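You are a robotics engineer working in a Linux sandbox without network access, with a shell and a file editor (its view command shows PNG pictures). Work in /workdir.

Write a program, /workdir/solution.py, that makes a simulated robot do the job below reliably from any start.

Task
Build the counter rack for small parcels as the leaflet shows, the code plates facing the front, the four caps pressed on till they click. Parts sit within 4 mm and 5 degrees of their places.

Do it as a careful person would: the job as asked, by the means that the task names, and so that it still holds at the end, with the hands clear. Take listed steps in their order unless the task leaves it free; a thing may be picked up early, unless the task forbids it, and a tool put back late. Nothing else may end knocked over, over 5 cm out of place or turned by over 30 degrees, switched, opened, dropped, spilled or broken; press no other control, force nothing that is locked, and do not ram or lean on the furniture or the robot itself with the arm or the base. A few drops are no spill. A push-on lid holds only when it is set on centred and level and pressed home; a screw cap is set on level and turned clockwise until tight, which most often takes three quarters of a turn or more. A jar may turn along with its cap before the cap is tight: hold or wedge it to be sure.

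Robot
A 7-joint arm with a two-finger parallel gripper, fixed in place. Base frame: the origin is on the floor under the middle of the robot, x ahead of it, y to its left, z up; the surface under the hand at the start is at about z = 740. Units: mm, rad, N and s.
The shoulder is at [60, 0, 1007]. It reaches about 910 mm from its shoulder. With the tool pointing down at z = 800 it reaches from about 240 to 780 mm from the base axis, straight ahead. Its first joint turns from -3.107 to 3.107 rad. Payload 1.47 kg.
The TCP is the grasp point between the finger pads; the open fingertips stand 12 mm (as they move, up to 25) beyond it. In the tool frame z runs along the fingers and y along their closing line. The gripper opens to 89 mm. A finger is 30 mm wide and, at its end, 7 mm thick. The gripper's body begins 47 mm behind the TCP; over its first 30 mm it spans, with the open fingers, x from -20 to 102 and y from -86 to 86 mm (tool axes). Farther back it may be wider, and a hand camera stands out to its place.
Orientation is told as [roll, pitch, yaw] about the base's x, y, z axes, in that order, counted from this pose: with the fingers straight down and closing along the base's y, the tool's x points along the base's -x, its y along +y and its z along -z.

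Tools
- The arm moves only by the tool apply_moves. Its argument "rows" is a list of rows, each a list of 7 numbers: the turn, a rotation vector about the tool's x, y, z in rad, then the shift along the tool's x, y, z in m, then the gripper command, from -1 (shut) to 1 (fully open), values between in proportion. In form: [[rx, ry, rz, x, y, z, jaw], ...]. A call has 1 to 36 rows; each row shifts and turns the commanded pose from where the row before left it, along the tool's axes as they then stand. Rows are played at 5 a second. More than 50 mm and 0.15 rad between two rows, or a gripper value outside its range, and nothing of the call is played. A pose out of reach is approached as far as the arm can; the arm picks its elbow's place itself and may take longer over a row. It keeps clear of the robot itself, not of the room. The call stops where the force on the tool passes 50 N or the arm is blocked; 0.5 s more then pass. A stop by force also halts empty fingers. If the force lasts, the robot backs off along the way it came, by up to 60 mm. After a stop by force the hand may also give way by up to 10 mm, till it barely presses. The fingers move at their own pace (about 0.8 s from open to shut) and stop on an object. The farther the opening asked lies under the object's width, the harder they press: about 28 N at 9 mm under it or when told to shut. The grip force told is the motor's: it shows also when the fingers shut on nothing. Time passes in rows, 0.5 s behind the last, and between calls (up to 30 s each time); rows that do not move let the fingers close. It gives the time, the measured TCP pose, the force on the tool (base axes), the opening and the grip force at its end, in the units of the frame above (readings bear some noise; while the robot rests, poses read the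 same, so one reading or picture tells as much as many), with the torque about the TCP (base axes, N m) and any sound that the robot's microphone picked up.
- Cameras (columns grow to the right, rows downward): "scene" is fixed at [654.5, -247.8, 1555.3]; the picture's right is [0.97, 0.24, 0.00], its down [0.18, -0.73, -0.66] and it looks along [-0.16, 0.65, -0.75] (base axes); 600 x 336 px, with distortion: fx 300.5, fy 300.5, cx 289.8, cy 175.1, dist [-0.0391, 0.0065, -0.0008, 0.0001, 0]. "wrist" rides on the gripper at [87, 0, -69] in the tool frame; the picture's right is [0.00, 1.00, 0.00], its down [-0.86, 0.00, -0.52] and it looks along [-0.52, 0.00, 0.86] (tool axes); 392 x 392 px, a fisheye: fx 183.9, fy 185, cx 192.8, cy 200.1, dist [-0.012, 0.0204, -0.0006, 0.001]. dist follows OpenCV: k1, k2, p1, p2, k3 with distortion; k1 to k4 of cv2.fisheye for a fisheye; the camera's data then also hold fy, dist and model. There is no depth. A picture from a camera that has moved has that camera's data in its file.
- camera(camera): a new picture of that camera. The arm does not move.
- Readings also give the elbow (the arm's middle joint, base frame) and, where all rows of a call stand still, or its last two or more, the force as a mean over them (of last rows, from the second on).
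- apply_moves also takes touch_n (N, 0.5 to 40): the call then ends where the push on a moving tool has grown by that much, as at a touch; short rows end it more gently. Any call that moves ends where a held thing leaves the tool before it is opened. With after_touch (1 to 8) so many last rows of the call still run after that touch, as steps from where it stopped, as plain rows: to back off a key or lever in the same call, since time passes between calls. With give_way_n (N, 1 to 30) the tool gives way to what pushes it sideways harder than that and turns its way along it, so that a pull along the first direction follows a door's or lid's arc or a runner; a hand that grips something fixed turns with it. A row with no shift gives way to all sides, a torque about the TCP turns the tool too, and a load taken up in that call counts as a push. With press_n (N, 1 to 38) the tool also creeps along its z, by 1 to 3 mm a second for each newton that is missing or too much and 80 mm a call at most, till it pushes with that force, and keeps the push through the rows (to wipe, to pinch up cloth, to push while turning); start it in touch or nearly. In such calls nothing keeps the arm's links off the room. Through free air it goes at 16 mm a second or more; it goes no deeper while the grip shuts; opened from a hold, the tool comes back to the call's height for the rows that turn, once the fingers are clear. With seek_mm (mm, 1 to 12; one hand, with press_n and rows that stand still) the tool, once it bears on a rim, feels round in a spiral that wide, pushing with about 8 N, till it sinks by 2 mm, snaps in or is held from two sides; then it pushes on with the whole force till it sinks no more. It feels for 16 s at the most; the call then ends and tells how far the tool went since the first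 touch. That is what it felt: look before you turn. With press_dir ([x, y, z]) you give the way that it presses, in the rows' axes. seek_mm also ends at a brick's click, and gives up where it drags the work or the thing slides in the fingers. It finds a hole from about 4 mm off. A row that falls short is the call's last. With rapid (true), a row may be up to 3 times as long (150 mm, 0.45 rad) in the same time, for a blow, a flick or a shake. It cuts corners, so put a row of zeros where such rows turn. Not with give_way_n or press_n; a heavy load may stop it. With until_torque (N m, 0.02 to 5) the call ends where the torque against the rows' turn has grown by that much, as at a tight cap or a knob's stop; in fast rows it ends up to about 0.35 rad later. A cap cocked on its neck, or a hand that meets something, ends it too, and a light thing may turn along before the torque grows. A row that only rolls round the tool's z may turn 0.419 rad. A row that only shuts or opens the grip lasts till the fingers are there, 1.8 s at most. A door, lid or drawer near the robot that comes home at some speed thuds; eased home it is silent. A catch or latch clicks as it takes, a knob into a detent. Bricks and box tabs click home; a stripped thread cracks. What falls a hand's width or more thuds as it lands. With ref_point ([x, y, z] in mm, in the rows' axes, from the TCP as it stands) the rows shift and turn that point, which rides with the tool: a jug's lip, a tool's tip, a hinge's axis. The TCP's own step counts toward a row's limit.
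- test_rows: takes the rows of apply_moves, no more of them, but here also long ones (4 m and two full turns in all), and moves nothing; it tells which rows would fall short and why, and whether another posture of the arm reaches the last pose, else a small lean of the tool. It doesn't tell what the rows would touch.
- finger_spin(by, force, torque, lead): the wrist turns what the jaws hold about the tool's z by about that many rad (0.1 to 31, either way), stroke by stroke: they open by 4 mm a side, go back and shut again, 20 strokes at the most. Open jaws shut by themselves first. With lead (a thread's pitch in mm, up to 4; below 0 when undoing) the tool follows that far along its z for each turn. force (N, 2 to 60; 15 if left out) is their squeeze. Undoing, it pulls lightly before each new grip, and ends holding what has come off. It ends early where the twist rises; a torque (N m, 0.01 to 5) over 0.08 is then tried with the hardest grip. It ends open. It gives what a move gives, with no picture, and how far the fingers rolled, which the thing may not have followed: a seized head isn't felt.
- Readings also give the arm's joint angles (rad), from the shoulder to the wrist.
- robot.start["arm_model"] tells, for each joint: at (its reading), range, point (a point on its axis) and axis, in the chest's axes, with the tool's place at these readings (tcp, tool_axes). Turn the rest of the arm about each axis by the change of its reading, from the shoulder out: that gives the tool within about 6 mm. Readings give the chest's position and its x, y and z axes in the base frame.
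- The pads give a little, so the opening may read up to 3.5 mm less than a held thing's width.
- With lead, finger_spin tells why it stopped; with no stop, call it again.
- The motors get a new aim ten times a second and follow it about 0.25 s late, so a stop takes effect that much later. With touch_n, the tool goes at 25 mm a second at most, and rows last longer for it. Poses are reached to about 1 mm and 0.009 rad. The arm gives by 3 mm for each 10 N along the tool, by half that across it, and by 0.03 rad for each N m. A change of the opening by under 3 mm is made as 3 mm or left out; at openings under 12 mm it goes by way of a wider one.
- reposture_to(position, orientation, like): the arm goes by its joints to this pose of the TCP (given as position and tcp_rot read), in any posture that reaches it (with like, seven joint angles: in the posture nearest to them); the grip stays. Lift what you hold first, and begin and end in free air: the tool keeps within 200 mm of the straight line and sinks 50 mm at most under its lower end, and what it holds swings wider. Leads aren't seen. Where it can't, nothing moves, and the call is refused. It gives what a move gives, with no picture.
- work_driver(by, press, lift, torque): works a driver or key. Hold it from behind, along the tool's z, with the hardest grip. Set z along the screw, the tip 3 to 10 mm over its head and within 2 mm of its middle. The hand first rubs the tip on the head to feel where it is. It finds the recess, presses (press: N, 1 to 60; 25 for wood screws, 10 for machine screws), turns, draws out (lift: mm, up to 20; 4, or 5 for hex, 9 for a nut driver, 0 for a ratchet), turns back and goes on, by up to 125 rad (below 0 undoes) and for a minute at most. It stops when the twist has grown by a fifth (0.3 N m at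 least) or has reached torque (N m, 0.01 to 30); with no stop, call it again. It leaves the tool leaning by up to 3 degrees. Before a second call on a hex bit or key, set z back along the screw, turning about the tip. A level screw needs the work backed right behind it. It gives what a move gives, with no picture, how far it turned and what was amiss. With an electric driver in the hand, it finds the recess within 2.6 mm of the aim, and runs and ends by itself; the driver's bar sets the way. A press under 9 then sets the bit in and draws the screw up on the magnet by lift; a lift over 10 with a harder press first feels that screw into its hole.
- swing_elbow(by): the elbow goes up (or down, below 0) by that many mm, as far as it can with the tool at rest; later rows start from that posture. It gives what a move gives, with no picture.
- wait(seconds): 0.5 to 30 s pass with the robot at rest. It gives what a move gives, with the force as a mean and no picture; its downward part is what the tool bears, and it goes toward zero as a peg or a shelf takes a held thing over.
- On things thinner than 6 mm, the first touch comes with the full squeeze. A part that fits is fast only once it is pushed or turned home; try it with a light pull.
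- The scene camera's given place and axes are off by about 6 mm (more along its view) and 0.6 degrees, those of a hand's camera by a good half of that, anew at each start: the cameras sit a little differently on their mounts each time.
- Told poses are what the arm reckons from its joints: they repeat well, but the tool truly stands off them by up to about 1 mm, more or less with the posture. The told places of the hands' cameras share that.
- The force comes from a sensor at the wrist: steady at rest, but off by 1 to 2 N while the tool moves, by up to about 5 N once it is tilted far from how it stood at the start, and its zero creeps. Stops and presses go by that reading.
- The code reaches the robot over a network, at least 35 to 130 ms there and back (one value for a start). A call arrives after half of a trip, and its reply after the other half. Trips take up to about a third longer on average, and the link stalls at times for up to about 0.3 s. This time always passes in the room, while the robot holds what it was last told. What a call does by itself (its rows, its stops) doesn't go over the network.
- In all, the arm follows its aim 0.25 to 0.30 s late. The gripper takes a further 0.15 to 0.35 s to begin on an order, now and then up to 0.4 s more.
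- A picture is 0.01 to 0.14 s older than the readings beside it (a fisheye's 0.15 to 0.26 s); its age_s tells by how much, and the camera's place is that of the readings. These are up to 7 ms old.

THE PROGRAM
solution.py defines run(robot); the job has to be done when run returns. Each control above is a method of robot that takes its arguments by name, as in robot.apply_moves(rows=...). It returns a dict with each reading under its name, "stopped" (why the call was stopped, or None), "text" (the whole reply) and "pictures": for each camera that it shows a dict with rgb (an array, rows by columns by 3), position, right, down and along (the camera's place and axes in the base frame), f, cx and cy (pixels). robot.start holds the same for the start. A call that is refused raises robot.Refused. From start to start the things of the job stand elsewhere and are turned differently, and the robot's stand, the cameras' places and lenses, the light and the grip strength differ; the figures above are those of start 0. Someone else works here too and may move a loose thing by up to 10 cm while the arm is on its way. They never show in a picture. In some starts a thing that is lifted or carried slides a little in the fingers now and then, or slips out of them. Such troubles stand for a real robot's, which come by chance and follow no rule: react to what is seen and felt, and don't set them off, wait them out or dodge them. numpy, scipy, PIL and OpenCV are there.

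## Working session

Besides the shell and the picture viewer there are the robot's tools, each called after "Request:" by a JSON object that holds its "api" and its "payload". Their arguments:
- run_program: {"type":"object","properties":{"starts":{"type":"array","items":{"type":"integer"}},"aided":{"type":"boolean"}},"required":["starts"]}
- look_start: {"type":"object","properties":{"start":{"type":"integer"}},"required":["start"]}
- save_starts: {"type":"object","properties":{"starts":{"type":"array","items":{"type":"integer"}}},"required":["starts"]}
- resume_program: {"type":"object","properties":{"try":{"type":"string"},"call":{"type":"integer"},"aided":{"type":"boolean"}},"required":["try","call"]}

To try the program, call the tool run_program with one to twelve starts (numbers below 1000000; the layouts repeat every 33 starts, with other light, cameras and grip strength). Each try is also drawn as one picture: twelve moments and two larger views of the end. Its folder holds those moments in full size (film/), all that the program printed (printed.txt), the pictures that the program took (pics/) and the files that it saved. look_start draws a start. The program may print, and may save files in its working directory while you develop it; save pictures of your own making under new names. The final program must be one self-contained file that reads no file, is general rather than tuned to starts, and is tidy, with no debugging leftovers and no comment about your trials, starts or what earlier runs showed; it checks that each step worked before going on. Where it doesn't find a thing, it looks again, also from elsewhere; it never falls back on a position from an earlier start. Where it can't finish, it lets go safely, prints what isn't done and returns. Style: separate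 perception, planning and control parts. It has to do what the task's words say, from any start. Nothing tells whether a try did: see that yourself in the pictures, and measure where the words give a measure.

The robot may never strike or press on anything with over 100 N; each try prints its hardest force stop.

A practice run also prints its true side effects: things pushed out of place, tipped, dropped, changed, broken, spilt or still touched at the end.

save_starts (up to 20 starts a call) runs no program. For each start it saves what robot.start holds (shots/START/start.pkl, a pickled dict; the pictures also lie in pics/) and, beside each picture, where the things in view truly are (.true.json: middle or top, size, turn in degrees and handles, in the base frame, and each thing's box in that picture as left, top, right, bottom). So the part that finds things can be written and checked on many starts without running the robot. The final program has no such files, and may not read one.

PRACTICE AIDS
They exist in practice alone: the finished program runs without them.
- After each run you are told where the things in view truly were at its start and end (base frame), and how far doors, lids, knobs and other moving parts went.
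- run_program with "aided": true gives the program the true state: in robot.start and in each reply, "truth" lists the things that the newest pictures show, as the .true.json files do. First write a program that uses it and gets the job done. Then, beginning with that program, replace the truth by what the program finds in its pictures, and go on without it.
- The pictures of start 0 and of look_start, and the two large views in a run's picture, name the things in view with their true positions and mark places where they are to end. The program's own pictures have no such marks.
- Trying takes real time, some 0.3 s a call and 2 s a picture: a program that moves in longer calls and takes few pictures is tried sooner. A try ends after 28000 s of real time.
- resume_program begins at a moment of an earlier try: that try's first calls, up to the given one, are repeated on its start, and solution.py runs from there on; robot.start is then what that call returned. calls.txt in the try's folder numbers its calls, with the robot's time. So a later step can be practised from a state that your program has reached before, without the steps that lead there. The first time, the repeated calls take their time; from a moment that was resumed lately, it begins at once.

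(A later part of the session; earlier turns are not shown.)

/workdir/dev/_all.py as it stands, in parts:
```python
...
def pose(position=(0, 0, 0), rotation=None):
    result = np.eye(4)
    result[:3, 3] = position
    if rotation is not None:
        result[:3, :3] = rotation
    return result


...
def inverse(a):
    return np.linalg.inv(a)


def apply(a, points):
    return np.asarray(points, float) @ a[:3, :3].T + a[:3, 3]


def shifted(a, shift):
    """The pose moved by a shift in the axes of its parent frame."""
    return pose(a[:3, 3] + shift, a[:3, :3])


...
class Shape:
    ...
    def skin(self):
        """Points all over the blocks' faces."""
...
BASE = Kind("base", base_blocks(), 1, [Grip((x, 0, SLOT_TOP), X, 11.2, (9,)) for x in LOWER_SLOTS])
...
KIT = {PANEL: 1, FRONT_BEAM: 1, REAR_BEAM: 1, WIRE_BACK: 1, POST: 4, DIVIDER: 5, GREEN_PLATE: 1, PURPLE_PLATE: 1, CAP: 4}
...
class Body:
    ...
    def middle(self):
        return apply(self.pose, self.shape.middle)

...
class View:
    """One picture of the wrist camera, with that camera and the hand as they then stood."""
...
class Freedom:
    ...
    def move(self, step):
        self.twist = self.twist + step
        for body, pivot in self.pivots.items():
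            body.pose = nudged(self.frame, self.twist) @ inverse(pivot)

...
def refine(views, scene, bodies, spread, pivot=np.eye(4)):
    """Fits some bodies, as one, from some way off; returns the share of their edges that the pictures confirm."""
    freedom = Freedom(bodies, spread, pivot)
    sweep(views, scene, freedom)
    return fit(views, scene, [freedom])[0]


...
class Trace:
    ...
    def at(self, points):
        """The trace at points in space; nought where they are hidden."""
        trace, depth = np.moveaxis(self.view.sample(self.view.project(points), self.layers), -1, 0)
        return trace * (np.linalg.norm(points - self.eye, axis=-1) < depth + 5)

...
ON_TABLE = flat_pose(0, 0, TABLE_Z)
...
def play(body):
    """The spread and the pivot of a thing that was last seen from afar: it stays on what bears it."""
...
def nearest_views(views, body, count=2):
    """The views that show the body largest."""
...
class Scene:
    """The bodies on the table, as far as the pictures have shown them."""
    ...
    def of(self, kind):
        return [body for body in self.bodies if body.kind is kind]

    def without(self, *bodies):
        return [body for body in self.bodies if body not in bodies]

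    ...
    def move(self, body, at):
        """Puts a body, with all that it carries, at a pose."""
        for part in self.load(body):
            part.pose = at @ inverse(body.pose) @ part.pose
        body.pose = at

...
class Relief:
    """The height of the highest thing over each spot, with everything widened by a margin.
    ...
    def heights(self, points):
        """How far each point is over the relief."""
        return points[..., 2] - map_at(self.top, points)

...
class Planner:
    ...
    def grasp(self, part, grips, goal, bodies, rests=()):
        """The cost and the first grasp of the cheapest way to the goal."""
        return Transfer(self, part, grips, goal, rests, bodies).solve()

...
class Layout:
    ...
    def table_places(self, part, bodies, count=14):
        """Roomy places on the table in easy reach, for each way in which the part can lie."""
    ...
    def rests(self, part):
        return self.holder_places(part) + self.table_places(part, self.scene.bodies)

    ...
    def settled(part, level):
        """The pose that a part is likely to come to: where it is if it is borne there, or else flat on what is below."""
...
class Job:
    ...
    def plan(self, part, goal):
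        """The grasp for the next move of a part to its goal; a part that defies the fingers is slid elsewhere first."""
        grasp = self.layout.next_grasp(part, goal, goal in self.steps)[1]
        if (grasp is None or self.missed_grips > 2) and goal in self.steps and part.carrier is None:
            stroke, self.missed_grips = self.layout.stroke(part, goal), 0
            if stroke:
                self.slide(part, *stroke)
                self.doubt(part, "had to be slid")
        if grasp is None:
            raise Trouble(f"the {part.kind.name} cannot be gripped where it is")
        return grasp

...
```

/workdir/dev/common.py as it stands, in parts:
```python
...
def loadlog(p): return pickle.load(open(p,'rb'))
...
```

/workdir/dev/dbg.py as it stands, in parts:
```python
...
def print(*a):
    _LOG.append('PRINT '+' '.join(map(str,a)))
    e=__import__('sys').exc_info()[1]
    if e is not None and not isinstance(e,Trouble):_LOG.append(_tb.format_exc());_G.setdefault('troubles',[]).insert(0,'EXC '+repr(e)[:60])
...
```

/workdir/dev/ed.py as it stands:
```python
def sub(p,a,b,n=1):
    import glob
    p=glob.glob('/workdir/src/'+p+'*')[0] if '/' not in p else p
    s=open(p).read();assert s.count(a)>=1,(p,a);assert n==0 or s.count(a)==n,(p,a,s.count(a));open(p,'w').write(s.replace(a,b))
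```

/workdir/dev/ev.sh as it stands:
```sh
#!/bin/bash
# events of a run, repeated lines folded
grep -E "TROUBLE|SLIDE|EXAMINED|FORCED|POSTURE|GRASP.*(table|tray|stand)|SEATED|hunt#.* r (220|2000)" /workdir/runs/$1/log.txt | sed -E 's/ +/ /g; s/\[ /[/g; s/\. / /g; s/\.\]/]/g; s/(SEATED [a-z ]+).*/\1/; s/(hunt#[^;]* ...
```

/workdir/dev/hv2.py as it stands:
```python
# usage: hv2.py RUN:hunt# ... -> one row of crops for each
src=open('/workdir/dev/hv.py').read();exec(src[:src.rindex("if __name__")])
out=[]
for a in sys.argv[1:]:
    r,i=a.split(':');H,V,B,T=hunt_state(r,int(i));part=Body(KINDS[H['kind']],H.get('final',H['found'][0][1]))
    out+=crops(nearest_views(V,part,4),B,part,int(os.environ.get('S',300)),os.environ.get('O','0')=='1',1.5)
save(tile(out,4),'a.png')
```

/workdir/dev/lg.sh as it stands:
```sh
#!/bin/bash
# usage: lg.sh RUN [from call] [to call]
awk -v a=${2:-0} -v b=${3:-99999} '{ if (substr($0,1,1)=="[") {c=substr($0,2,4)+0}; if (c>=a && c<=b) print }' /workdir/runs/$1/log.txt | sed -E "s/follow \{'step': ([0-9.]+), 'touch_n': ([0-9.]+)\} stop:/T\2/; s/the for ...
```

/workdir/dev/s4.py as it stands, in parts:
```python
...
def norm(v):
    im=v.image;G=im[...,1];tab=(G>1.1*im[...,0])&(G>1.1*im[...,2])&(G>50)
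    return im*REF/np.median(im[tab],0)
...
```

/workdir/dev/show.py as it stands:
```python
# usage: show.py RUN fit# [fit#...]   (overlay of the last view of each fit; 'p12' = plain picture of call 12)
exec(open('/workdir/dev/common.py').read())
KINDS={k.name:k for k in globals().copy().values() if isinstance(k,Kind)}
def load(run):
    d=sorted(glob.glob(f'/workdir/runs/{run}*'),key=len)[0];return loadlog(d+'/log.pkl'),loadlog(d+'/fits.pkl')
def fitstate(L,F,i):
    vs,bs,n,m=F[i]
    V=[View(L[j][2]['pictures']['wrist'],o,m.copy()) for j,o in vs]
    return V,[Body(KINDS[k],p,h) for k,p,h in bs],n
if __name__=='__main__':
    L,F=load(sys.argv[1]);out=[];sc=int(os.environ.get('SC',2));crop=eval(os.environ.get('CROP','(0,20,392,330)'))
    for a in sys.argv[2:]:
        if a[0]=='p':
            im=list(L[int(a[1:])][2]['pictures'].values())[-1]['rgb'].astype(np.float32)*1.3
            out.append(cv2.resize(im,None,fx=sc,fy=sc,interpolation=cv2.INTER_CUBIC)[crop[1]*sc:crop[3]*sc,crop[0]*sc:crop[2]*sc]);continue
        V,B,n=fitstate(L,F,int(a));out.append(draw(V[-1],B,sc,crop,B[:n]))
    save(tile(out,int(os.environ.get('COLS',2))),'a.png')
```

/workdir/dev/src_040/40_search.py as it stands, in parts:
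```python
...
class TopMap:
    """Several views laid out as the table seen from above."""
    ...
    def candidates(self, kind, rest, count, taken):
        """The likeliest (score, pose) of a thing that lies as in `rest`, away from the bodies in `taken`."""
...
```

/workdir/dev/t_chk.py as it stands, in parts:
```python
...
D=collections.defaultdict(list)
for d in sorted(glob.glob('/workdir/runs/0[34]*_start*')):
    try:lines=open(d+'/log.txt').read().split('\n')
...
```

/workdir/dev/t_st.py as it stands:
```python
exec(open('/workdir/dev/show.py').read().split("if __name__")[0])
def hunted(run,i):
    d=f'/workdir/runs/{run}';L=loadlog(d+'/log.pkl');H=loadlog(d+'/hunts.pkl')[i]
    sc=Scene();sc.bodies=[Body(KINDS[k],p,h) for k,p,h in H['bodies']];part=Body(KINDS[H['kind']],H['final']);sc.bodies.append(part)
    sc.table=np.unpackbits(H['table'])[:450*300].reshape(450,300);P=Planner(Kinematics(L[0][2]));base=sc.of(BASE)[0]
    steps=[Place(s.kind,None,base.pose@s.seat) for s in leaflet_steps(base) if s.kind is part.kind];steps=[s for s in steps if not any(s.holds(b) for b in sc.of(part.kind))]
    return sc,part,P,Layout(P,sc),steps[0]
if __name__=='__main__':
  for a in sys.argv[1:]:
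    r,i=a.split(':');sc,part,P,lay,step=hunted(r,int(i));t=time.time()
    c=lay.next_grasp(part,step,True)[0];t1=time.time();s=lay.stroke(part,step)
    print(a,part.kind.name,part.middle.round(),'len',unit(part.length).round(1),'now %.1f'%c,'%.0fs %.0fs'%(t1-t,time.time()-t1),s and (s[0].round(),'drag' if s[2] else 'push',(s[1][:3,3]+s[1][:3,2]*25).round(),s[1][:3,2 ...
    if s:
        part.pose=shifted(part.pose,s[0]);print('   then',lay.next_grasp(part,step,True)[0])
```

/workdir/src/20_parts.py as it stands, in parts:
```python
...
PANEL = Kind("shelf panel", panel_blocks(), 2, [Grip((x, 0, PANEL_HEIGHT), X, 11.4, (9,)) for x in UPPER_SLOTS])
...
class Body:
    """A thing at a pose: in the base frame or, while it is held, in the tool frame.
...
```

```bash
cd /workdir; python - <<'E'
import sys
sys.path.insert(0,'/workdir/dev')
from ed import sub
sub('65','def table_places(self, part, bodies, count=14):','def table_places(self, part, bodies, count=30):')
sub('65','others + self.scene.bodies, 20)','others + self.scene.bodies)')
E
X="hunt|POSTURE|TROUBLE the divider had" W=130 dev/ev.sh 041_start49 440 800 | head -40
```

```text
447 FORCED DROP divider [712.1 123.8 1000 ]
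449 TROUBLE the divider slipped out of the fingers
468 EXAMINED 1.11 [709 123 768] up[-0.1 0.1 1 ]
486 SEATED divider 
495 FORCED DROP divider [499 314 1069.9]
497 TROUBLE the divider slipped out of the fingers
516 EXAMINED 1.37 [488 334 871] up[-0.6 0.8 0.3]
521 SLIDE divider [83.1 34.7 0 ] drag slant 0
540 EXAMINED 1.39 [489 335 871] up[-0.6 0.8 0.3]
545 SLIDE divider [39.7 4.8 0 ] drag slant 0
564 EXAMINED 1.41 [489 334 871] up[-0.6 0.8 0.3]
569 SLIDE divider [83.3 34.1 0 ] drag slant 0
588 EXAMINED 1.37 [492 336 872] up[-0.6 0.8 0.3]
593 SLIDE divider [83.8 32.9 0 ] drag slant 0
612 EXAMINED 1.40 [492 336 871] up[-0.6 0.8 0.3]
617 SLIDE divider [55.7 22.3 0 ] drag slant 0
636 EXAMINED 1.40 [492 336 871] up[-0.6 0.8 0.3]
641 SLIDE divider [55.9 21.7 0 ] drag slant 0
660 EXAMINED 1.40 [492 336 871] up[-0.6 0.8 0.3]
665 SLIDE divider [55.9 21.9 0 ] drag slant 0
684 EXAMINED 1.40 [492 336 871] up[-0.6 0.8 0.3]
689 SLIDE divider [55.9 21.8 0 ] drag slant 0
708 EXAMINED 1.41 [492 336 871] up[-0.6 0.8 0.3]
713 SLIDE divider [55.9 21.7 0 ] drag slant 0
732 EXAMINED 1.38 [492 336 872] up[-0.6 0.8 0.3]
737 SLIDE divider [56.1 21.3 0 ] drag slant 0
756 EXAMINED 1.33 [492 336 871] up[-0.6 0.8 0.3]
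761 SLIDE divider [56 21.5 0 ] drag slant 0
780 EXAMINED 1.37 [492 335 871] up[-0.6 0.8 0.3]
785 SLIDE divider [56 21.6 0 ] drag slant 0
```

```bash
cd /workdir; W=170 dev/lg.sh 041_start49 517 521;W=170 dev/lg.sh 041_start49 613 617; S=300 O=0 python dev/hv2.py 041_start49:$(grep -E "^\[(516|612)" runs/041_start49/log.txt | grep -o "hunt#[0-9]*" | head -1 | cut -c6-)  041_start49:$(grep -E "^\[612" runs/041_start49/log.txt | grep -o "hunt#[0-9]*" | head -1 | cut -c6-); grep -E "^\[(516|612)" runs/041_start49/log.txt | grep -o "hunt#[0-9]*"
```

```text
[519 1326] T2 row 9:he force on the tool left (0.5 -0.3 -7.0 | -0.1 -0.2 0) F [-0.5 0.2 0.2] w 0 
[520 1332] follow {'step': 4, 'touch_n': 12, 'press_n': 3, 'press_dir': [0.003999989333341865, 001999982666698933, 0.9999900000273332]} stop: None left (0.1 -0.3 18.7 | 0
[521 1334] SLIDE divider [83.1 34.7 0. ] drag slant 0
[521 1334] TROUBLE the divider had to be slid
PRINT Looking again: the divider had to be slid.
[615 1698] T2 row 9:he force on the tool left (0.2 0.1 -7.2 | -0.1 -0.3 0.2) F [-0.7 -0.1 0.4] w 0 
[616 1702] follow {'step': 4, 'touch_n': 12, 'press_n': 3, 'press_dir': [0.004999979166692708, 001999973666735683, 0.9999855000517082]} stop: None left (0.8 -0.6 7.9 | 0 
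[617 1704] SLIDE divider [55.7 22.3 0. ] drag slant 0
[617 1704] TROUBLE the divider had to be slid
PRINT Looking again: the divider had to be slid.
hunt#14
hunt#22
```

View /workdir/dev/a.png

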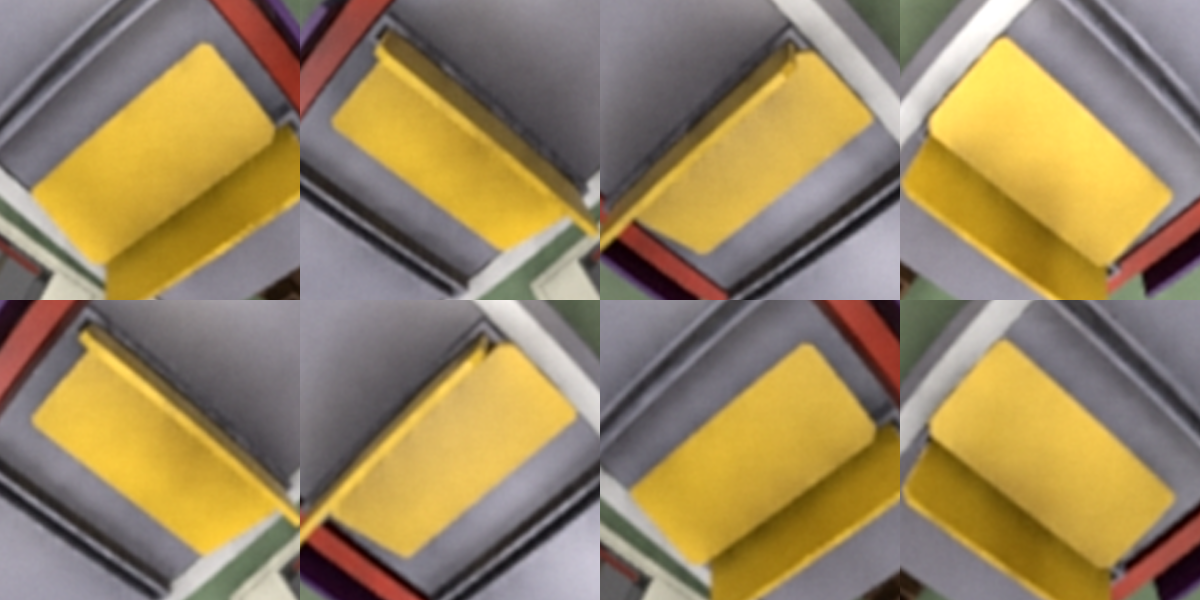

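```bash
cd /workdir; grep -n "UPPER_SLOTS =\|LOWER_SLOTS =\|PANEL_DECK\|SLOT_TOP =" src/20_parts.py | head; grep -n "def panel_blocks" -A8 src/20_parts.py; cat > dev/t_c.py <<'E'
exec(open('/workdir/dev/t_st.py').read().split("if __name__=='__main__':\n  for a")[0])
sc,part,P,lay,step=hunted('041_start49',14);panel=sc.of(PANEL)[0]
loc=inverse(panel.pose)@part.pose;print(apply(inverse(panel.pose),part.middle),loc[:3,:3])
others=sc.without(part);level=Relief(others,0,ceiling=apply(part.pose,part.shape.corners)[...,2].max());rests=lay.rests(part)
p0=part.pose
for d in (0,5,8,10,12,15,20,25):
    sh=panel.pose[:3,0]*d
    slid=Body(part.kind,shifted(p0,sh));after=Body(part.kind,lay.settled(slid,level))
    pts=apply(slid.pose,part.shape.skin)
    print(d,apply(inverse(panel.pose),after.middle).round(1),'lean',after.pose[2,:3].round(2),'jam %.2f'%(level.heights(pts)<-2.5).mean(),P.grasp(after,part.kind.grips+part.kind.handles,step,others,rests)[0])
E
python dev/t_c.py
```

```text
22:DECK, SOCKET_TOP, SLOT_TOP = 16.0, 44.0, 26.5
23:LOWER_SLOTS, UPPER_SLOTS = (-56.25, 0.0, 56.25), (-38.0, 38.0)
27:PANEL_DECK, PANEL_HEIGHT = 8.2, 19.0
61:    ribs = [b for x in UPPER_SLOTS for b in tube(x, 0, (3.1, 52), 2.6, (PANEL_DECK, PANEL_HEIGHT), LILAC)]
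62:    return block(112.2, 55.3, (0, 3), LILAC, foot_inset=(3, 3)) + block(112.2, 55.3, (3, PANEL_DECK), LILAC) + ribs
60:def panel_blocks():
61-    ribs = [b for x in UPPER_SLOTS for b in tube(x, 0, (3.1, 52), 2.6, (PANEL_DECK, PANEL_HEIGHT), LILAC)]
62-    return block(112.2, 55.3, (0, 3), LILAC, foot_inset=(3, 3)) + block(112.2, 55.3, (3, PANEL_DECK), LILAC) + ribs
63-
64-
65-def post_blocks():
66-    return bevelled(8, 8, POST_LENGTH, STEEL, (3, 3)) + block(11, 11, (COLLAR_TOP - 2, COLLAR_TOP), STEEL)
67-
68-
[-13.93   3.99  15.14] [[ 0.28  0.   -0.96]
 [ 0.01  1.    0.  ]
 [ 0.96 -0.01  0.28]]
0 [-13.9   4.   15.1] lean [ 0.96 -0.    0.28] jam 0.08 inf
5 [-8.9  4.  15.1] lean [ 0.96 -0.    0.28] jam 0.00 inf
8 [-5.9  4.   9.9] lean [ 1. -0.  0.] jam 0.00 inf
10 [-3.9  4.   9.9] lean [ 1. -0.  0.] jam 0.00 inf
12 [-1.9  4.   9.9] lean [ 1. -0.  0.] jam 0.00 inf
15 [1.1 4.  9.9] lean [ 1. -0.  0.] jam 0.00 inf
20 [6.1 4.  9.9] lean [ 1. -0.  0.] jam 0.00 inf
25 [11.1  4.  17.6] lean [ 1. -0.  0.] jam 0.24 inf
```

```bash
cd /workdir; cat > dev/t_real.py <<'E'
import glob,re,sys
n=0;tries=0
for d in sorted(glob.glob('/workdir/runs/0[3-9]*_start*')):
    if d.split('/')[-1]<sys.argv[1]:continue
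    try:lines=open(d+'/log.txt').read().split('\n')
    except:continue
    if not any('mount' in l for l in lines[:6]):continue
    tries+=1
    for i,l in enumerate(lines):
        if 'TROUBLE' in l and 'slipped out' in l and not any('FORCED' in x for x in lines[i-3:i]):
            n+=1
            row=re.search(r'row (\d+)',lines[i-1]);ex=next((x for x in lines[i:] if 'EXAMINED' in x),'')
            j=next((k for k in range(i,len(lines)) if 'SEATED' in lines[k]),None)
            tr=sum('TROUBLE' in x for x in lines[i+1:j])
            print(d[-11:].strip('s/').replace('start',''),l.split('the ')[1][:9],'row',row and row[1],re.sub(r'\s+',' ',ex.split('EXAMINED')[-1]).replace('. ',' '),'ok' if j else 'FAIL',tr or '')
print(n,tries)
E
python dev/t_real.py 030 | paste - -
```

```text
030_11 post slip row 25  1.03 [628 417 762.] up[ 0.9 0.4 -0.2] ok 	030_11 rear beam row 6  1.05 [381 280 757.] up[-0.6 -0.6 0.6] ok 5
030_11 cap slipp row 9  1.09 [584 198 756.] up[0.4 0.9 0 ] ok 	030_5 front bea row 11  1.07 [383 312 752.] up[ 0 0 -1.] ok 
031_21 divider s row 5  1.21 [561 277 773.] up[ 0 -0.2 1 ] ok 	031_21 front bea row 4  0.95 [220 237 755.] up[-0.7 -0.7 0.1] ok 3
031_21 front bea row 6  1.28 [259 334 753.] up[ 0 -0 1.] ok 	034_29 divider s row 6  1.23 [660 268 758.] up[ 0.1 -1 -0 ] ok 
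034_29 rear beam row 15  1.38 [ 92 587 754.] up[ 0 -0 1.] ok 	034_29 purple co row 34  1.09 [521 -1 743.] up[-0.5 -0.9 0 ] ok 
034_29 cap slipp row 15  0.86 [646 246 762.] up[0.7 0.3 0.6] FAIL 11	034_31 front bea row 3  1.28 [379 233 753.] up[-0 0 1.] ok 
035_3 shelf pan row 3  FAIL 	035_32 divider s row 8  1.39 [447 337 762.] up[-0.9 0.5 -0.1] ok 1
035_32 divider s row 5  1.50 [471 191 743.] up[-0.7 -0.7 0 ] ok 1	035_4 rear beam row 27  1.15 [483 321 807.] up[-0.6 -0.6 -0.6] ok 
035_6 divider s row 15  1.48 [642 61 742.] up[ 0.3 -1 -0 ] ok 1	035_6 purple co row 13  1.27 [567 264 753.] up[-0.7 0.6 0.3] ok 
036_45 divider s row 14  1.39 [505 402 764.] up[ 0.7 -0.6 -0.2] FAIL 9	036_46 cap slipp row 14  1.16 [505 260 747.] up[ 0.1 -0.1 1 ] ok 
036_49 divider s row 13  1.31 [512 303 764.] up[ 0.6 -0.8 -0.2] ok 2	036_51 green cod row 16  1.22 [447 188 742.] up[-0.6 -0.8 -0 ] ok 1
036_51 wire back row 12  1.15 [427 593 766.] up[ 0 -0 1.] ok 	036_51 cap slipp row 10  1.31 [503 45 747.] up[ 0 0 -1.] ok 
40_100 post slip row 9  0.89 [427 504 782.] up[ 0.2 -0.9 0.4] ok 	40_144 divider s row 5  1.24 [630 272 768.] up[ 0.1 -0.1 1 ] ok 
40_144 wire back row 4  1.20 [177 699 752.] up[-0.8 0.6 -0 ] ok 	041_51 post slip row 15  0.92 [614 190 782.] up[ 0.8 -0.5 -0.4] ok 1
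041_51 post slip row 3  1.23 [133 472 751.] up[ 0.9 0.5 -0 ] ok 	041_51 purple co row 33  1.48 [ 661 -154 742.] up[ 0.7 0.7 -0 ] ok 
041_9 wire back row 6  1.24 [242 620 752.] up[-0.7 0.7 -0 ] ok 5	041_9 wire back row None  0.40 [248 541 774.] up[-0.1 -0.1 1 ] ok 3
041_9 cap slipp row None  0.61 [413 343 767.] up[-0.2 0 -1 ] FAIL 14	33 53
```

```bash
cd /workdir; X="POSTURE|cannot be gr" W=130 dev/ev.sh 041_start9 330 1300 | awk '!/hunt#.* r 2000/ || ++n<3' | head -60
```

```text
335 hunt#3 wire back r 220 0.52 [426 462 809] up[0.9 0.4 0.3]
343 EXAMINED 0.41 [381 466 833] up[-0.7 -0.5 -0.5]
353 EXAMINED 1.06 [396 475 842] up[0.9 0.4 0.3]
355 GRASP wire back at [0 -4 27.5] out [-0 -1 -0] w 49 tilt 0 slant 41 depth 11 open 71 -> table[152 648 752] up[0 1 0]
372 GRASP wire back at [-125.2 -11.9 25 ] out [-0 -1 -0] w 23.8 tilt 50 slant 50 depth 9 open 46 -> table[310 330 740] up[0 0 1]
381 TROUBLE the wire back slipped out of the fingers
392 hunt#6 wire back r 220 0.70 [242 621 752] up[-0.7 0.7 -0 ]
400 EXAMINED 1.24 [242 620 752] up[-0.7 0.7 -0 ]
402 GRASP wire back at [-125.2 -11.9 25 ] out [-0 -1 -0] w 23.8 tilt -40 slant 41 depth 9 open 46 -> table[190 670 740] up[0 0 1]
426 TROUBLE the base is not where it was seen
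432 TROUBLE the wire back slipped out of the fingers
438 hunt#8 wire back r 220 0.71 [278 536 807] up[0.1 -0.2 1 ]
447 EXAMINED 0.40 [248 541 774] up[-0.1 -0.1 1 ]
457 EXAMINED 0.94 [245 525 760] up[-0.3 -0.9 -0 ]
459 GRASP wire back at [125.2 -11.9 25 ] out [-0 -1 -0] w 23.8 tilt 50 slant 52 depth 9 open 46 -> table[150 610 740] up[0 0 1]
483 TROUBLE the base is not where it was seen
497 TROUBLE the base is not where it was seen
518 TROUBLE the wire back was put by
529 hunt#11 wire back r 220 0.76 [391 270 766] up[-0 -0 1]
537 EXAMINED 1.06 [390 270 766] up[-0 -0 1]
540 GRASP wire back at [-125.2 0 33.5] out [0 0 1] w 23.8 tilt -10 slant 10 depth 22 open 46 -> table[390 230 740] up[0 0 1]
572 SEATED wire back 
583 FORCED DROP cap [442.5 284.8 983.6]
585 TROUBLE the cap slipped out of the fingers
596 hunt#13 cap r 220 0.79 [443 273 752] up[0.7 -0.7 -0 ]
604 EXAMINED 1.11 [439 270 752] up[0.6 -0.8 -0 ]
610 SLIDE cap [-32.4 -23.4 0 ] drag slant 40
610 TROUBLE the cap had to be slid
621 hunt#15 cap r 220 0.90 [424 259 753] up[0.6 -0.8 0 ]
629 EXAMINED 1.22 [423 259 752] up[-0.6 0.8 0 ]
635 SLIDE cap [-29.3 -27.2 0 ] drag slant 40
635 TROUBLE the cap had to be slid
646 hunt#17 cap r 220 0.92 [405 244 752] up[-0.6 0.8 -0.1]
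654 EXAMINED 1.23 [405 245 751] up[-0.6 0.8 0 ]
697 TROUBLE the cap does not go into its place
702 TROUBLE the cap slipped out of the fingers
710 hunt#19 cap r 220 0.46 [361 379 861] up[-0.7 -0.7 -0.1]
718 EXAMINED 0.61 [413 343 767] up[-0.2 0 -1 ]
729 hunt#21 cap r 2000 0.42 [416 485 781] up[-0.5 0.8 0.4]
738 EXAMINED -0.02 [417 486 781] up[0.5 -0.8 -0.4]
748 EXAMINED 0.24 [399 395 773] up[0.3 -0.2 -1 ]
771 hunt#24 cap r 220 0.46 [403 352 767] up[-0.2 0.1 -1 ]
779 EXAMINED 0.60 [412 343 767] up[-0.2 -0 -1 ]
788 EXAMINED 0.11 [401 429 765] up[-0.9 0.5 0 ]
797 hunt#27 cap r 2000 0.67 [421 334 767] up[-0.2 -0.1 -1 ]
808 hunt#28 cap r 220 0.60 [456 285 841] up[0.7 0.7 -0 ]
816 EXAMINED 0.44 [432 325 761] up[0.3 -0.1 -0.9]
833 EXAMINED 0.66 [424 351 768] up[-0.2 -0.1 -1 ]
842 EXAMINED 0.22 [429 328 761] up[-0.1 -0.2 -1 ]
853 hunt#33 cap r 220 0.62 [615 344 948] up[-0.6 -0.8 0 ]
861 EXAMINED 0.30 [575 354 764] up[0.6 -0.4 -0.7]
878 EXAMINED 0.42 [433 344 768] up[-0.2 -0.1 -1 ]
887 EXAMINED 0.10 [416 329 762] up[0.7 0.7 -0.1]
887 TROUBLE a cap was not found
898 hunt#38 cap r 220 0.44 [413 359 767] up[-0.2 -0.1 -1 ]
906 EXAMINED 0.66 [413 342 768] up[-0.2 -0.1 -1 ]
916 EXAMINED 0.19 [407 437 764] up[0.3 -0.7 -0.6]
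926 EXAMINED 0.12 [415 446 761] up[-0 0.1 -1 ]
944 EXAMINED 0.06 [447 306 765] up[0.8 -0.2 -0.5]
958 hunt#44 cap r 220 0.63 [457 285 840] up[0.7 0.8 -0 ]
```

```bash
cd /workdir; X="POSTURE|cannot be gr" W=130 dev/ev.sh 041_start47 440 700 | head -30
```

```text
450 GRASP purple code plate at [0 -1.9 24 ] out [-0 -1 -0] w 64 tilt 50 slant 50 depth 2.7 open 86 -> tray[641 102 745] up[-0 0 1]
484 SEATED purple code plate 
501 SEATED divider 
518 SEATED divider 
536 SEATED wire back 
545 FORCED DROP cap [412.7 158.6 895.4]
547 TROUBLE the cap slipped out of the fingers
558 hunt#12 cap r 220 0.91 [394 138 748] up[0 -0 1]
566 EXAMINED 1.29 [394 139 747] up[-0 -0 1]
585 SEATED cap 
594 FORCED DROP cap [536.2 240.5 998.5]
596 TROUBLE the cap slipped out of the fingers
607 hunt#14 cap r 220 0.84 [384 354 749] up[-0 -0 1]
615 EXAMINED 1.06 [384 355 747] up[0 0 1]
634 SEATED cap 
643 FORCED DROP cap [455 121.2 881.9]
645 TROUBLE the cap slipped out of the fingers
656 hunt#16 cap r 220 0.63 [488 307 789] up[0.7 0.6 -0.4]
665 EXAMINED 0.31 [490 313 827] up[0.6 0.8 -0.2]
674 hunt#18 cap r 2000 0.54 [490 307 785] up[0.7 0.4 -0.6]
674 TROUBLE a cap was not found
686 hunt#19 cap r 220 0.31 [517 327 785] up[-0.8 0.5 -0.3]
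695 EXAMINED 0.15 [480 343 808] up[0.5 -0.6 0.6]
```

```bash
cd /workdir; W=140 dev/lg.sh 041_start9 654 703 | grep -v SURVEY;  W=140 dev/lg.sh 041_start9 418 432 | grep -v SURVEY;  W=140 dev/lg.sh 041_start9 478 498 | cut -c1-150
```

```text
[654 1744] hunt#18 cap r 38 1.23 [405. 245. 751.] up[-0.6 0.8 0. ]; 1.23 [405. 245. 751.] up[-0.6 0.8 0. ]; 1.23 [405. 245. 751.] up[-0.6 0.
[654 1744] flips cap [0.02] -> [0.01] 
[654 1744] EXAMINED 1.23 [405. 245. 751.] up[-0.6 0.8 0. ]
[656 1759] fit#158 cap 0.66 (0.2 -0.4 0 | 0 0 0.6);
[656 1759] flips cap [0.01] -> [0.6] FLIPPED
[658 1764] fit#159 cap 0.75 (0.3 -1.8 0 | 0 0 -0.7);
[658 1764] flips cap [0.6] -> [0.5] 
[658 1764] GRASP cap at [-11.5 0. 7.2] out [-1. -0. -0.] w 23 tilt -40 slant 40 depth 15 open 45 -> step
[660 1768] T5 None left (0.2 0.3 -0.1 | -0.1 0 -0.1) F [-0.5 2.7 2. ] w 44.5 
[662 1772] T10 None left (0.7 0.5 -0.9 | -0.1 0 -0.1) F [-0.6 2.9 1.9] w 23.1 
[663 1772] fit#160 held cap slid -0.4 tell 0.56 (-0.5 0.1 0 | 0 0 0)
[663 1772] TOOK cap w 23.1 F [-0.6 2.9 1.9] q [0.2 0.7]
[666 1781] fit#161 base 0.55 (1.0 0.3 -0.1 | 0 0 -0.2);
[666 1781] fit#162 post 0.28 (0 0.1 0 | 0 0 0);
[666 1781] fit#163 held cap slid -0.2 tell 0.76 (-0.1 0 -0.4 | 0 0 0)
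[668 1785] T4 None left (-0.4 -0.3 -0.4 | 0.1 -0.2 -0.1) F [-0.5 3.5 2.5] w 23.1 
[669 1785] fit#164 base 0.58 (-0.1 -0.1 0 | 0 0 -0.1);
[669 1785] fit#165 post 0.35 (0.4 0 0 | 0 0.1 0);
[669 1785] fit#166 held cap slid -0.2 tell 0.67 (-0.1 0 -0.4 | 0 0 0)
[670 1788] T4 None left (-0.4 -0.4 -0.1 | 0.1 -0.2 -0.1) F [-0.7 3.3 2.5] w 23.1 
[671 1789] T3 row 3:he force on the tool left (14.7 -0.3 -12.8 | 0.2 -0.1 -0.1) F [-1. 3.3 2.9] w 23.1 
[671 1789] LOWER cap False height 12.5 q [ 0. -2.2] 
[673 1792] T4 None left (-0.1 -0.4 -0.4 | -0.3 -0.1 0.3) F [-0.9 3.3 2.3] w 23.1 
[674 1792] fit#167 base 0.58 (-0.1 -0.1 0.1 | 0 0 -0.1);
[674 1792] fit#168 post 0.34 (0 0 0 | 0 0 0);
[674 1792] fit#169 held cap slid -0.2 tell 0.71 (-0.1 0 -0.4 | 0 0 0)
[675 1795] T4 None left (0.3 0.3 0.2 | -0.3 -0.1 0.2) F [-0.8 3.2 2.4] w 23.1 
[676 1796] T3 row 3:he force on the tool left (15.2 0.6 -12.1 | -0.2 -0.2 0.1) F [-0.7 3. 3. ] w 23.1 
[676 1796] LOWER cap False height 12.4 q [ 0. -2.2] 
[678 1798] T4 None left (0.1 -1.1 -0.5 | -0.3 0.2 0) F [-0.8 3.4 2.4] w 23.1 
[679 1798] fit#170 base 0.59 (-0.2 0.1 -0.1 | 0 0 -0.1);
[679 1798] fit#171 post 0.36 (-0.1 0.1 0 | 0 -0.1 0);
[679 1798] fit#172 held cap slid -0.2 tell 0.86 (-0.1 0 -0.4 | 0 0 0)
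[680 1802] T4 None left (0 -0.8 -0.1 | -0.3 0.2 0) F [-0.4 3.4 2.7] w 23.1 
[681 1803] T3 row 3:he force on the tool left (14.7 -0.1 -12.6 | -0.3 0.2 0) F [-0.4 2.9 3.6] w 23.1 
[681 1803] LOWER cap False height 12.3 q [ 0. -2.2] 
[683 1805] T4 None left (0.1 -0.8 0.3 | 0.1 -0.2 -0.1) F [-0.7 3.5 2.1] w 23.1 
[684 1805] fit#173 base 0.60 (0.2 -0.1 0.1 | 0 0 0);
[684 1805] fit#174 post 0.28 (0 0 0 | 0 0 0);
[684 1805] fit#175 held cap slid -0.2 tell 0.75 (-0.1 0 -0.4 | 0 0 0)
[685 1808] T4 None left (-0.3 -0.5 0.1 | 0.2 -0.1 -0.2) F [-0.7 3.5 2.3] w 23.1 
[686 1809] T3 row 3:he force on the tool left (14.9 -0.1 -12.7 | 0.2 -0.1 -0.2) F [-0.5 3.3 2.6] w 23.1 
[686 1809] LOWER cap False height 12.6 q [ 0. -2.2] 
[688 1811] T4 None left (-0.6 -0.5 0.2 | 0.1 0 0.6) F [-0.9 3.5 2.7] w 23.1 
[689 1811] fit#176 base 0.59 (-0.1 0.1 0 | 0 0 0);
[689 1811] fit#177 post 0.32 (0.1 0 0 | 0 0 0);
[689 1811] fit#178 held cap slid -0.2 tell 0.76 (-0.1 0 -0.5 | 0 0 0)
[690 1814] T4 None left (0.4 0.2 -0.2 | 0.1 0 0.5) F [-0.8 3.3 2.2] w 23.1 
[691 1816] T3 row 3:he force on the tool left (14.3 -0.1 -11.6 | -0.1 0.2 0.2) F [-0.5 2.8 3.1] w 23.1 
[691 1816] LOWER cap False height 11.5 q [ 0. -2.2] 
[693 1818] T4 None left (-0.5 -0.4 0.6 | 0 0.2 0.2) F [-0.9 2.8 2.5] w 23.1 
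[694 1818] fit#179 base 0.58 (0.2 0.1 -0.1 | 0 0 0.1);
[694 1818] fit#180 post 0.31 (-0.1 0 0 | 0 0 0);
[694 1818] fit#181 held cap slid -0.3 tell 0.74 (0 0 -0.5 | 0 0 0)
[695 1821] T4 None left (-0.1 -0.3 0 | -0.1 0.2 0.3) F [-0.6 2.9 2.9] w 23.1 
[696 1822] T3 row 2:he force on the tool left (16.1 -0.1 -13.4 | -0.1 0.2 0.3) F [-0.5 3.1 3.1] w 23.1 
[696 1822] LOWER cap False height 13.9 q [ 0. -2.2] 
[697 1823] TROUBLE the cap does not go into its place
PRINT Looking again: the cap does not go into its place.
[702 1839] TROUBLE the cap slipped out of the fingers
[419 1020] fit#126 wire back 0.76 (0 0.8 0 | 0 0 0);
[419 1020] flips wire back [2.87] -> [3.57] 
[419 1020] GRASP wire back at [ 0. 0. 52.] out [0. 0. 1.] w 8 tilt 0 slant 0 depth 19 open 30 -> step
[421 1024] T5 None left (0.1 0 -0.1 | 0.3 0 -0.1) F [-0.5 0.7 0.1] w 30.3 
[423 1028] T10 None left (-0.3 0.2 -0.2 | 0.1 0 0) F [-0.7 0.7 -0.4] w 8.2 
[424 1028] fit#127 held wire back slid -0.9 tell 0.64 (-0.1 0.2 -0.9 | 0 0.2 0.1)
[424 1028] TOOK wire back w 8.2 F [-0.7 0.7 -0.4] q [-0.2 0.5]
[426 1034] fit#128 base 07 (-1.4 -3.6 0 | 0 0 -0.3);
[426 1034] TROUBLE the base is not where it was seen
PRINT Looking again: the base is not where it was seen.
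[432 1046] TROUBLE the wire back slipped out of the fingers
[478 1210] T5 None left (0 0.1 0 | -0.2 0.1 0.3) F [-0.6 0.6 0.6] w 30.3 
[480 1214] T10 None left (-0.3 0.3 -0.6 | -0.1 0 0.1) F [-0.3 0.8 -0.3] w 8.2 
[481 1214] fit#135 held wire back slid -0.7 tell 0.61 (0 0.1 -0.7 | 0.1 0.2 0)
[481 1214] TOOK wire back w 8.2 F [-0.3 0.8 -0.3] q [-0.2 0.3]
[483 1220] fit#136 base 08 (-1.7 -2.7 0.2 | 0 0 0);
[483 1220] TROUBLE the base is not where it was seen
PRINT Looking again: the base is not where it was seen.
[494 1239] SURVEY base 500,376,761 -45/0; leaflet 654,532,872 -45/0; tray 691,158,748 -45/0; stand 376,571,754 135/0; green c 447,323,773 -4
[497 1270] fit#137 base 07 (-0.6 -2.8 0 | 0 0 -0.1);
[497 1270] TROUBLE the base is not where it was seen
PRINT Looking again: the base is not where it was seen.
```

```bash
cd /workdir; SC=4 CROP="(146,160,246,260)" COLS=4 python dev/show.py 041_start9 p648 p650 p652 p654 p656 p658 p663 p669; grep -n "SURVEY" runs/041_start9/log.txt | cut -c1-60 | head -14
```

```text
3:[ 22    69] SURVEY base 499,377,762 -45/0; leaflet 654,531
116:[164   364] SURVEY base 499,377,761 -45/0; leaflet 654,5
284:[353   813] SURVEY base 500,376,761 -45/0; leaflet 655,5
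313:[400   961] SURVEY base 500,376,761 -45/0; leaflet 654,5
348:[457  1146] SURVEY base 500,376,761 -45/0; leaflet 654,5
373:[494  1239] SURVEY base 500,376,761 -45/0; leaflet 654,5
377:[508  1291] SURVEY base 500,376,761 -45/0; leaflet 654,5
391:[537  1392] SURVEY base 465,385,762 -44/0; leaflet 654,5
438:[604  1556] SURVEY base 465,386,761 -44/0; leaflet 653,5
448:[629  1647] SURVEY base 464,386,761 -44/0; leaflet 654,5
458:[654  1744] SURVEY base 465,385,761 -44/0; leaflet 654,5
531:[748  1971] SURVEY base 465,386,761 -44/0; leaflet 654,5
535:[760  2020] SURVEY base 465,386,761 -44/0; leaflet 654,5
546:[797  2158] SURVEY base 465,386,761 -44/0; leaflet 654,5
```

View /workdir/dev/a.png

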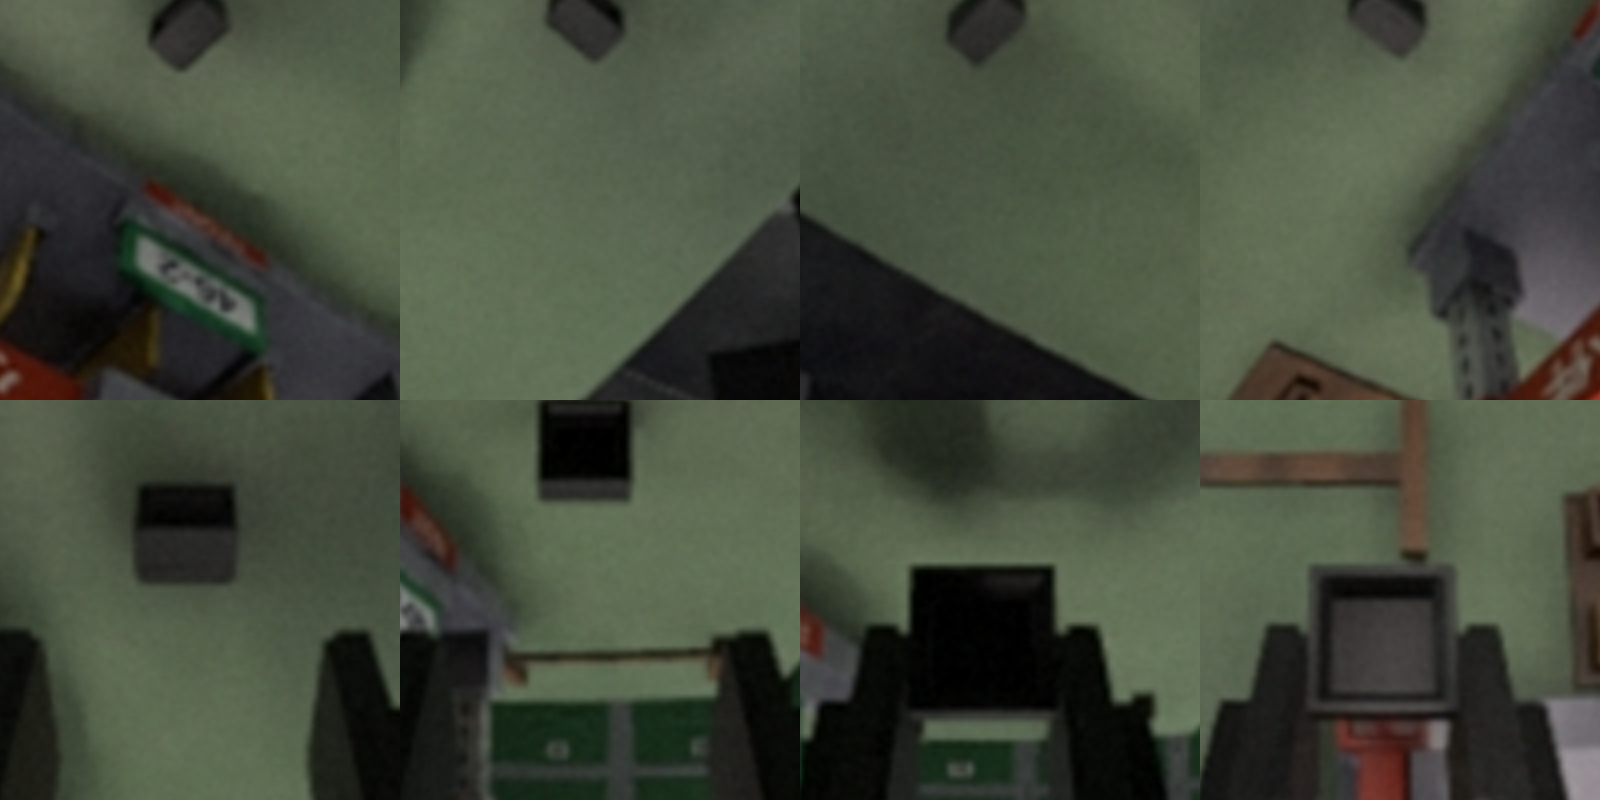

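```bash
cd /workdir; cat > dev/t_c.py <<'E'
exec(open('/workdir/dev/show.py').read().split("if __name__")[0])
d='/workdir/runs/041_start9';L=loadlog(d+'/log.pkl');S=loadlog(d+'/states.pkl');H=loadlog(d+'/hunts.pkl')
print(sorted(k for k in S if 300<k<540))
def scene(k):
    s=S[k];sc=Scene();B=sc.bodies=[Body(KINDS[n],p) for n,p,_ in s['bodies']]
    for b,(_,_,c) in zip(B,s['bodies']):b.carrier=None if c is None else B[c]
    sc.table=np.unpackbits(s['table'])[:450*300].reshape(450,300);return sc,s['mount']
for hi in (3,6,8,11):
    h=H[hi];k=max(k for k in S if k<=h['views'][0][0]);sc,m=scene(k)
    V=[View(L[j][2]['pictures']['wrist'],o,m.copy()) for j,o in h['views']][:5]
    base=sc.of(BASE)[0];p0=base.pose;top=TopMap(V,sc.table)
    print(hi,h['views'][0][0],'cands',[at[:2,3].round() for _,at in top.candidates(BASE,ON_TABLE,3,sc.without(base,*sc.load(base)))])
    for spread in ((4,4,.2,.001,.001,.033),(10,10,.2,.001,.001,.05),(20,20,.2,.001,.001,.06)):
        t=time.time();sc.move(base,p0);s=refine(nearest_views(V,base),sc.bodies,[base]+sc.load(base),spread,play(base)[1])
        s2=refine(nearest_views(V,base),sc.bodies,[base]+sc.load(base),*play(base))
        print('   ',spread[0],'%.2f %.2f'%(s,s2),base.pose[:2,3].round(),'%.1fs'%(time.time()-t))
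E
python dev/t_c.py; sed -n '/def candidates/,$p' src/40_search.py
```

```text
[313, 325, 370, 382, 417, 474, 519]
3 327 cands [array([554., 402.]), array([586., 374.]), array([482., 470.])]
    4 0.60 0.60 [500. 376.] 4.6s
    10 0.60 0.60 [500. 376.] 4.6s
    20 0.60 0.60 [500. 376.] 4.6s
6 384 cands [array([486., 414.]), array([454., 442.]), array([534., 366.])]
    4 0.12 0.19 [496. 355.] 4.3s
    10 0.29 0.61 [465. 386.] 4.4s
    20 0.54 0.61 [465. 386.] 4.5s
8 429 cands [array([478., 414.]), array([442., 442.]), array([502., 374.])]
    4 0.13 0.24 [474. 379.] 4.1s
    10 0.48 0.57 [465. 386.] 4.3s
    20 0.57 0.57 [465. 386.] 4.5s
11 521 cands [array([434., 426.]), array([470., 394.]), array([506., 354.])]
    4 0.10 0.31 [477. 373.] 4.6s
    10 0.31 0.34 [472. 378.] 4.6s
    20 0.30 0.31 [476. 374.] 4.3s
    def candidates(self, kind, rest, count, taken):
        """The likeliest (score, pose) of a thing that lies as in `rest`, away from the bodies in `taken`."""
        free = self.table.astype(np.float32)
        for body in taken:
            free *= 1 - self.footprint(apply(body.pose, body.shape.corners), MAP_CORNER, free.shape)
        colours = sorted({colour for _, colour in kind.stencil})
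        groups = [apply(rest, [corners for corners, own in kind.stencil if own == colour]) for colour in colours]
        radius = max(np.linalg.norm(corners[..., :2], axis=-1).max() for corners in groups)
        yaws = np.arange(0, 2 * np.pi if len(colours) > 1 else np.pi, min(0.26, 8 / radius))
        scores = np.zeros((len(yaws), *free.shape), np.float32)
        for colour, corners in zip(colours, groups):
            low, high = corners[..., 2].min(), corners[..., 2].max()
            layer = self.layer(colour, low + (high - low) * np.array([0.15, 0.5, 0.85])) * free / len(colours)
            for score, yaw in zip(scores, yaws):
                kernel = self.kernel(corners @ turn(Z * yaw).T, rim=len(colours) == 1)
                score += cv2.filter2D(layer, -1, kernel, borderType=cv2.BORDER_CONSTANT)
        best, found = scores.max(0), []
        while len(found) < count and best.max() > 0.1:
            row, column = np.unravel_index(best.argmax(), best.shape)
            x, y, _ = self.grid[row, column]
            found.append((best[row, column], flat_pose(x, y, 0, yaws[scores[:, row, column].argmax()]) @ rest))
            cv2.circle(best, (int(column), int(row)), int(np.clip(0.3 * radius, 20, 40) / self.CELL), 0, -1)
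        return found
```

```bash
cd /workdir; cat > dev/t_c.py <<'E'
exec(open('/workdir/dev/t_st.py').read().split("if __name__=='__main__':\n  for a")[0])
import re
cases=[]
for d in sorted(glob.glob('/workdir/runs/0[34]*_start*')):
    run=os.path.basename(d)
    if run<'034' or not os.path.exists(d+'/hunts.pkl'):continue
    last=None;fresh=True
    for l in open(d+'/log.txt'):
        m=re.search(r'hunt#(\d+)',l)
        if m:h=int(m[1])
        if 'EXAMINED' in l and float(l.split('EXAMINED')[1].split()[0])>0.75:last=h
        if 'slipped out' in l:fresh=True
        if ('SLIDE' in l or 'cannot be gripped' in l) and last is not None and fresh:cases.append((run,last));fresh=False;last=None
print(len(cases))
for run,i in cases:
    try:sc,part,P,lay,step=hunted(run,i)
    except Exception as e:print(run,i,repr(e)[:40]);continue
    G=part.kind.grips+part.kind.handles;rests=lay.rests(part);c=P.grasp(part,G,step,sc.bodies,rests)[0]
    pts=apply(part.pose,part.shape.skin[::5]);out=[]
    if not np.isfinite(c):
      for b in sc.without(part):
        if b.kind in KIT and np.linalg.norm(apply(b.pose,b.shape.skin[::5])[:,None]-pts,axis=2).min()<60:
            out.append('%s %.0f'%(b.kind.name[:6],P.grasp(part,G,step,sc.without(b),rests)[0]))
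    print(run,i,part.kind.name[:7],part.middle.round(),'%.0f'%c,out,flush=True)
E
python dev/t_c.py
```

```text
11
036_start49 19 divider [539. 489. 743.] inf ['post inf']
036_start51 13 cap [649. -53. 748.] 3 []
036_start7 5 cap [417. 188. 748.] 5 []
041_start1 7 purple  [619. 198. 756.] 14 []
041_start45 1 divider [560. 371. 758.] inf ['green  inf']
041_start47 1 post [280. 693. 751.] inf ['shelf  inf', 'wire b inf']
041_start47 15 cap [384. 355. 747.] 7 []
041_start48 10 divider [504. 337. 868.] inf ['purple inf', 'shelf  32', 'rear b inf', 'front  inf', 'divide inf']
041_start49 14 divider [488. 334. 871.] inf ['purple inf', 'shelf  inf', 'rear b inf', 'front  inf', 'divide inf']
041_start9 14 cap [439. 270. 752.] inf ['divide inf', 'green  inf', 'post inf']
041_start9 18 cap [405. 245. 751.] 12 []
```

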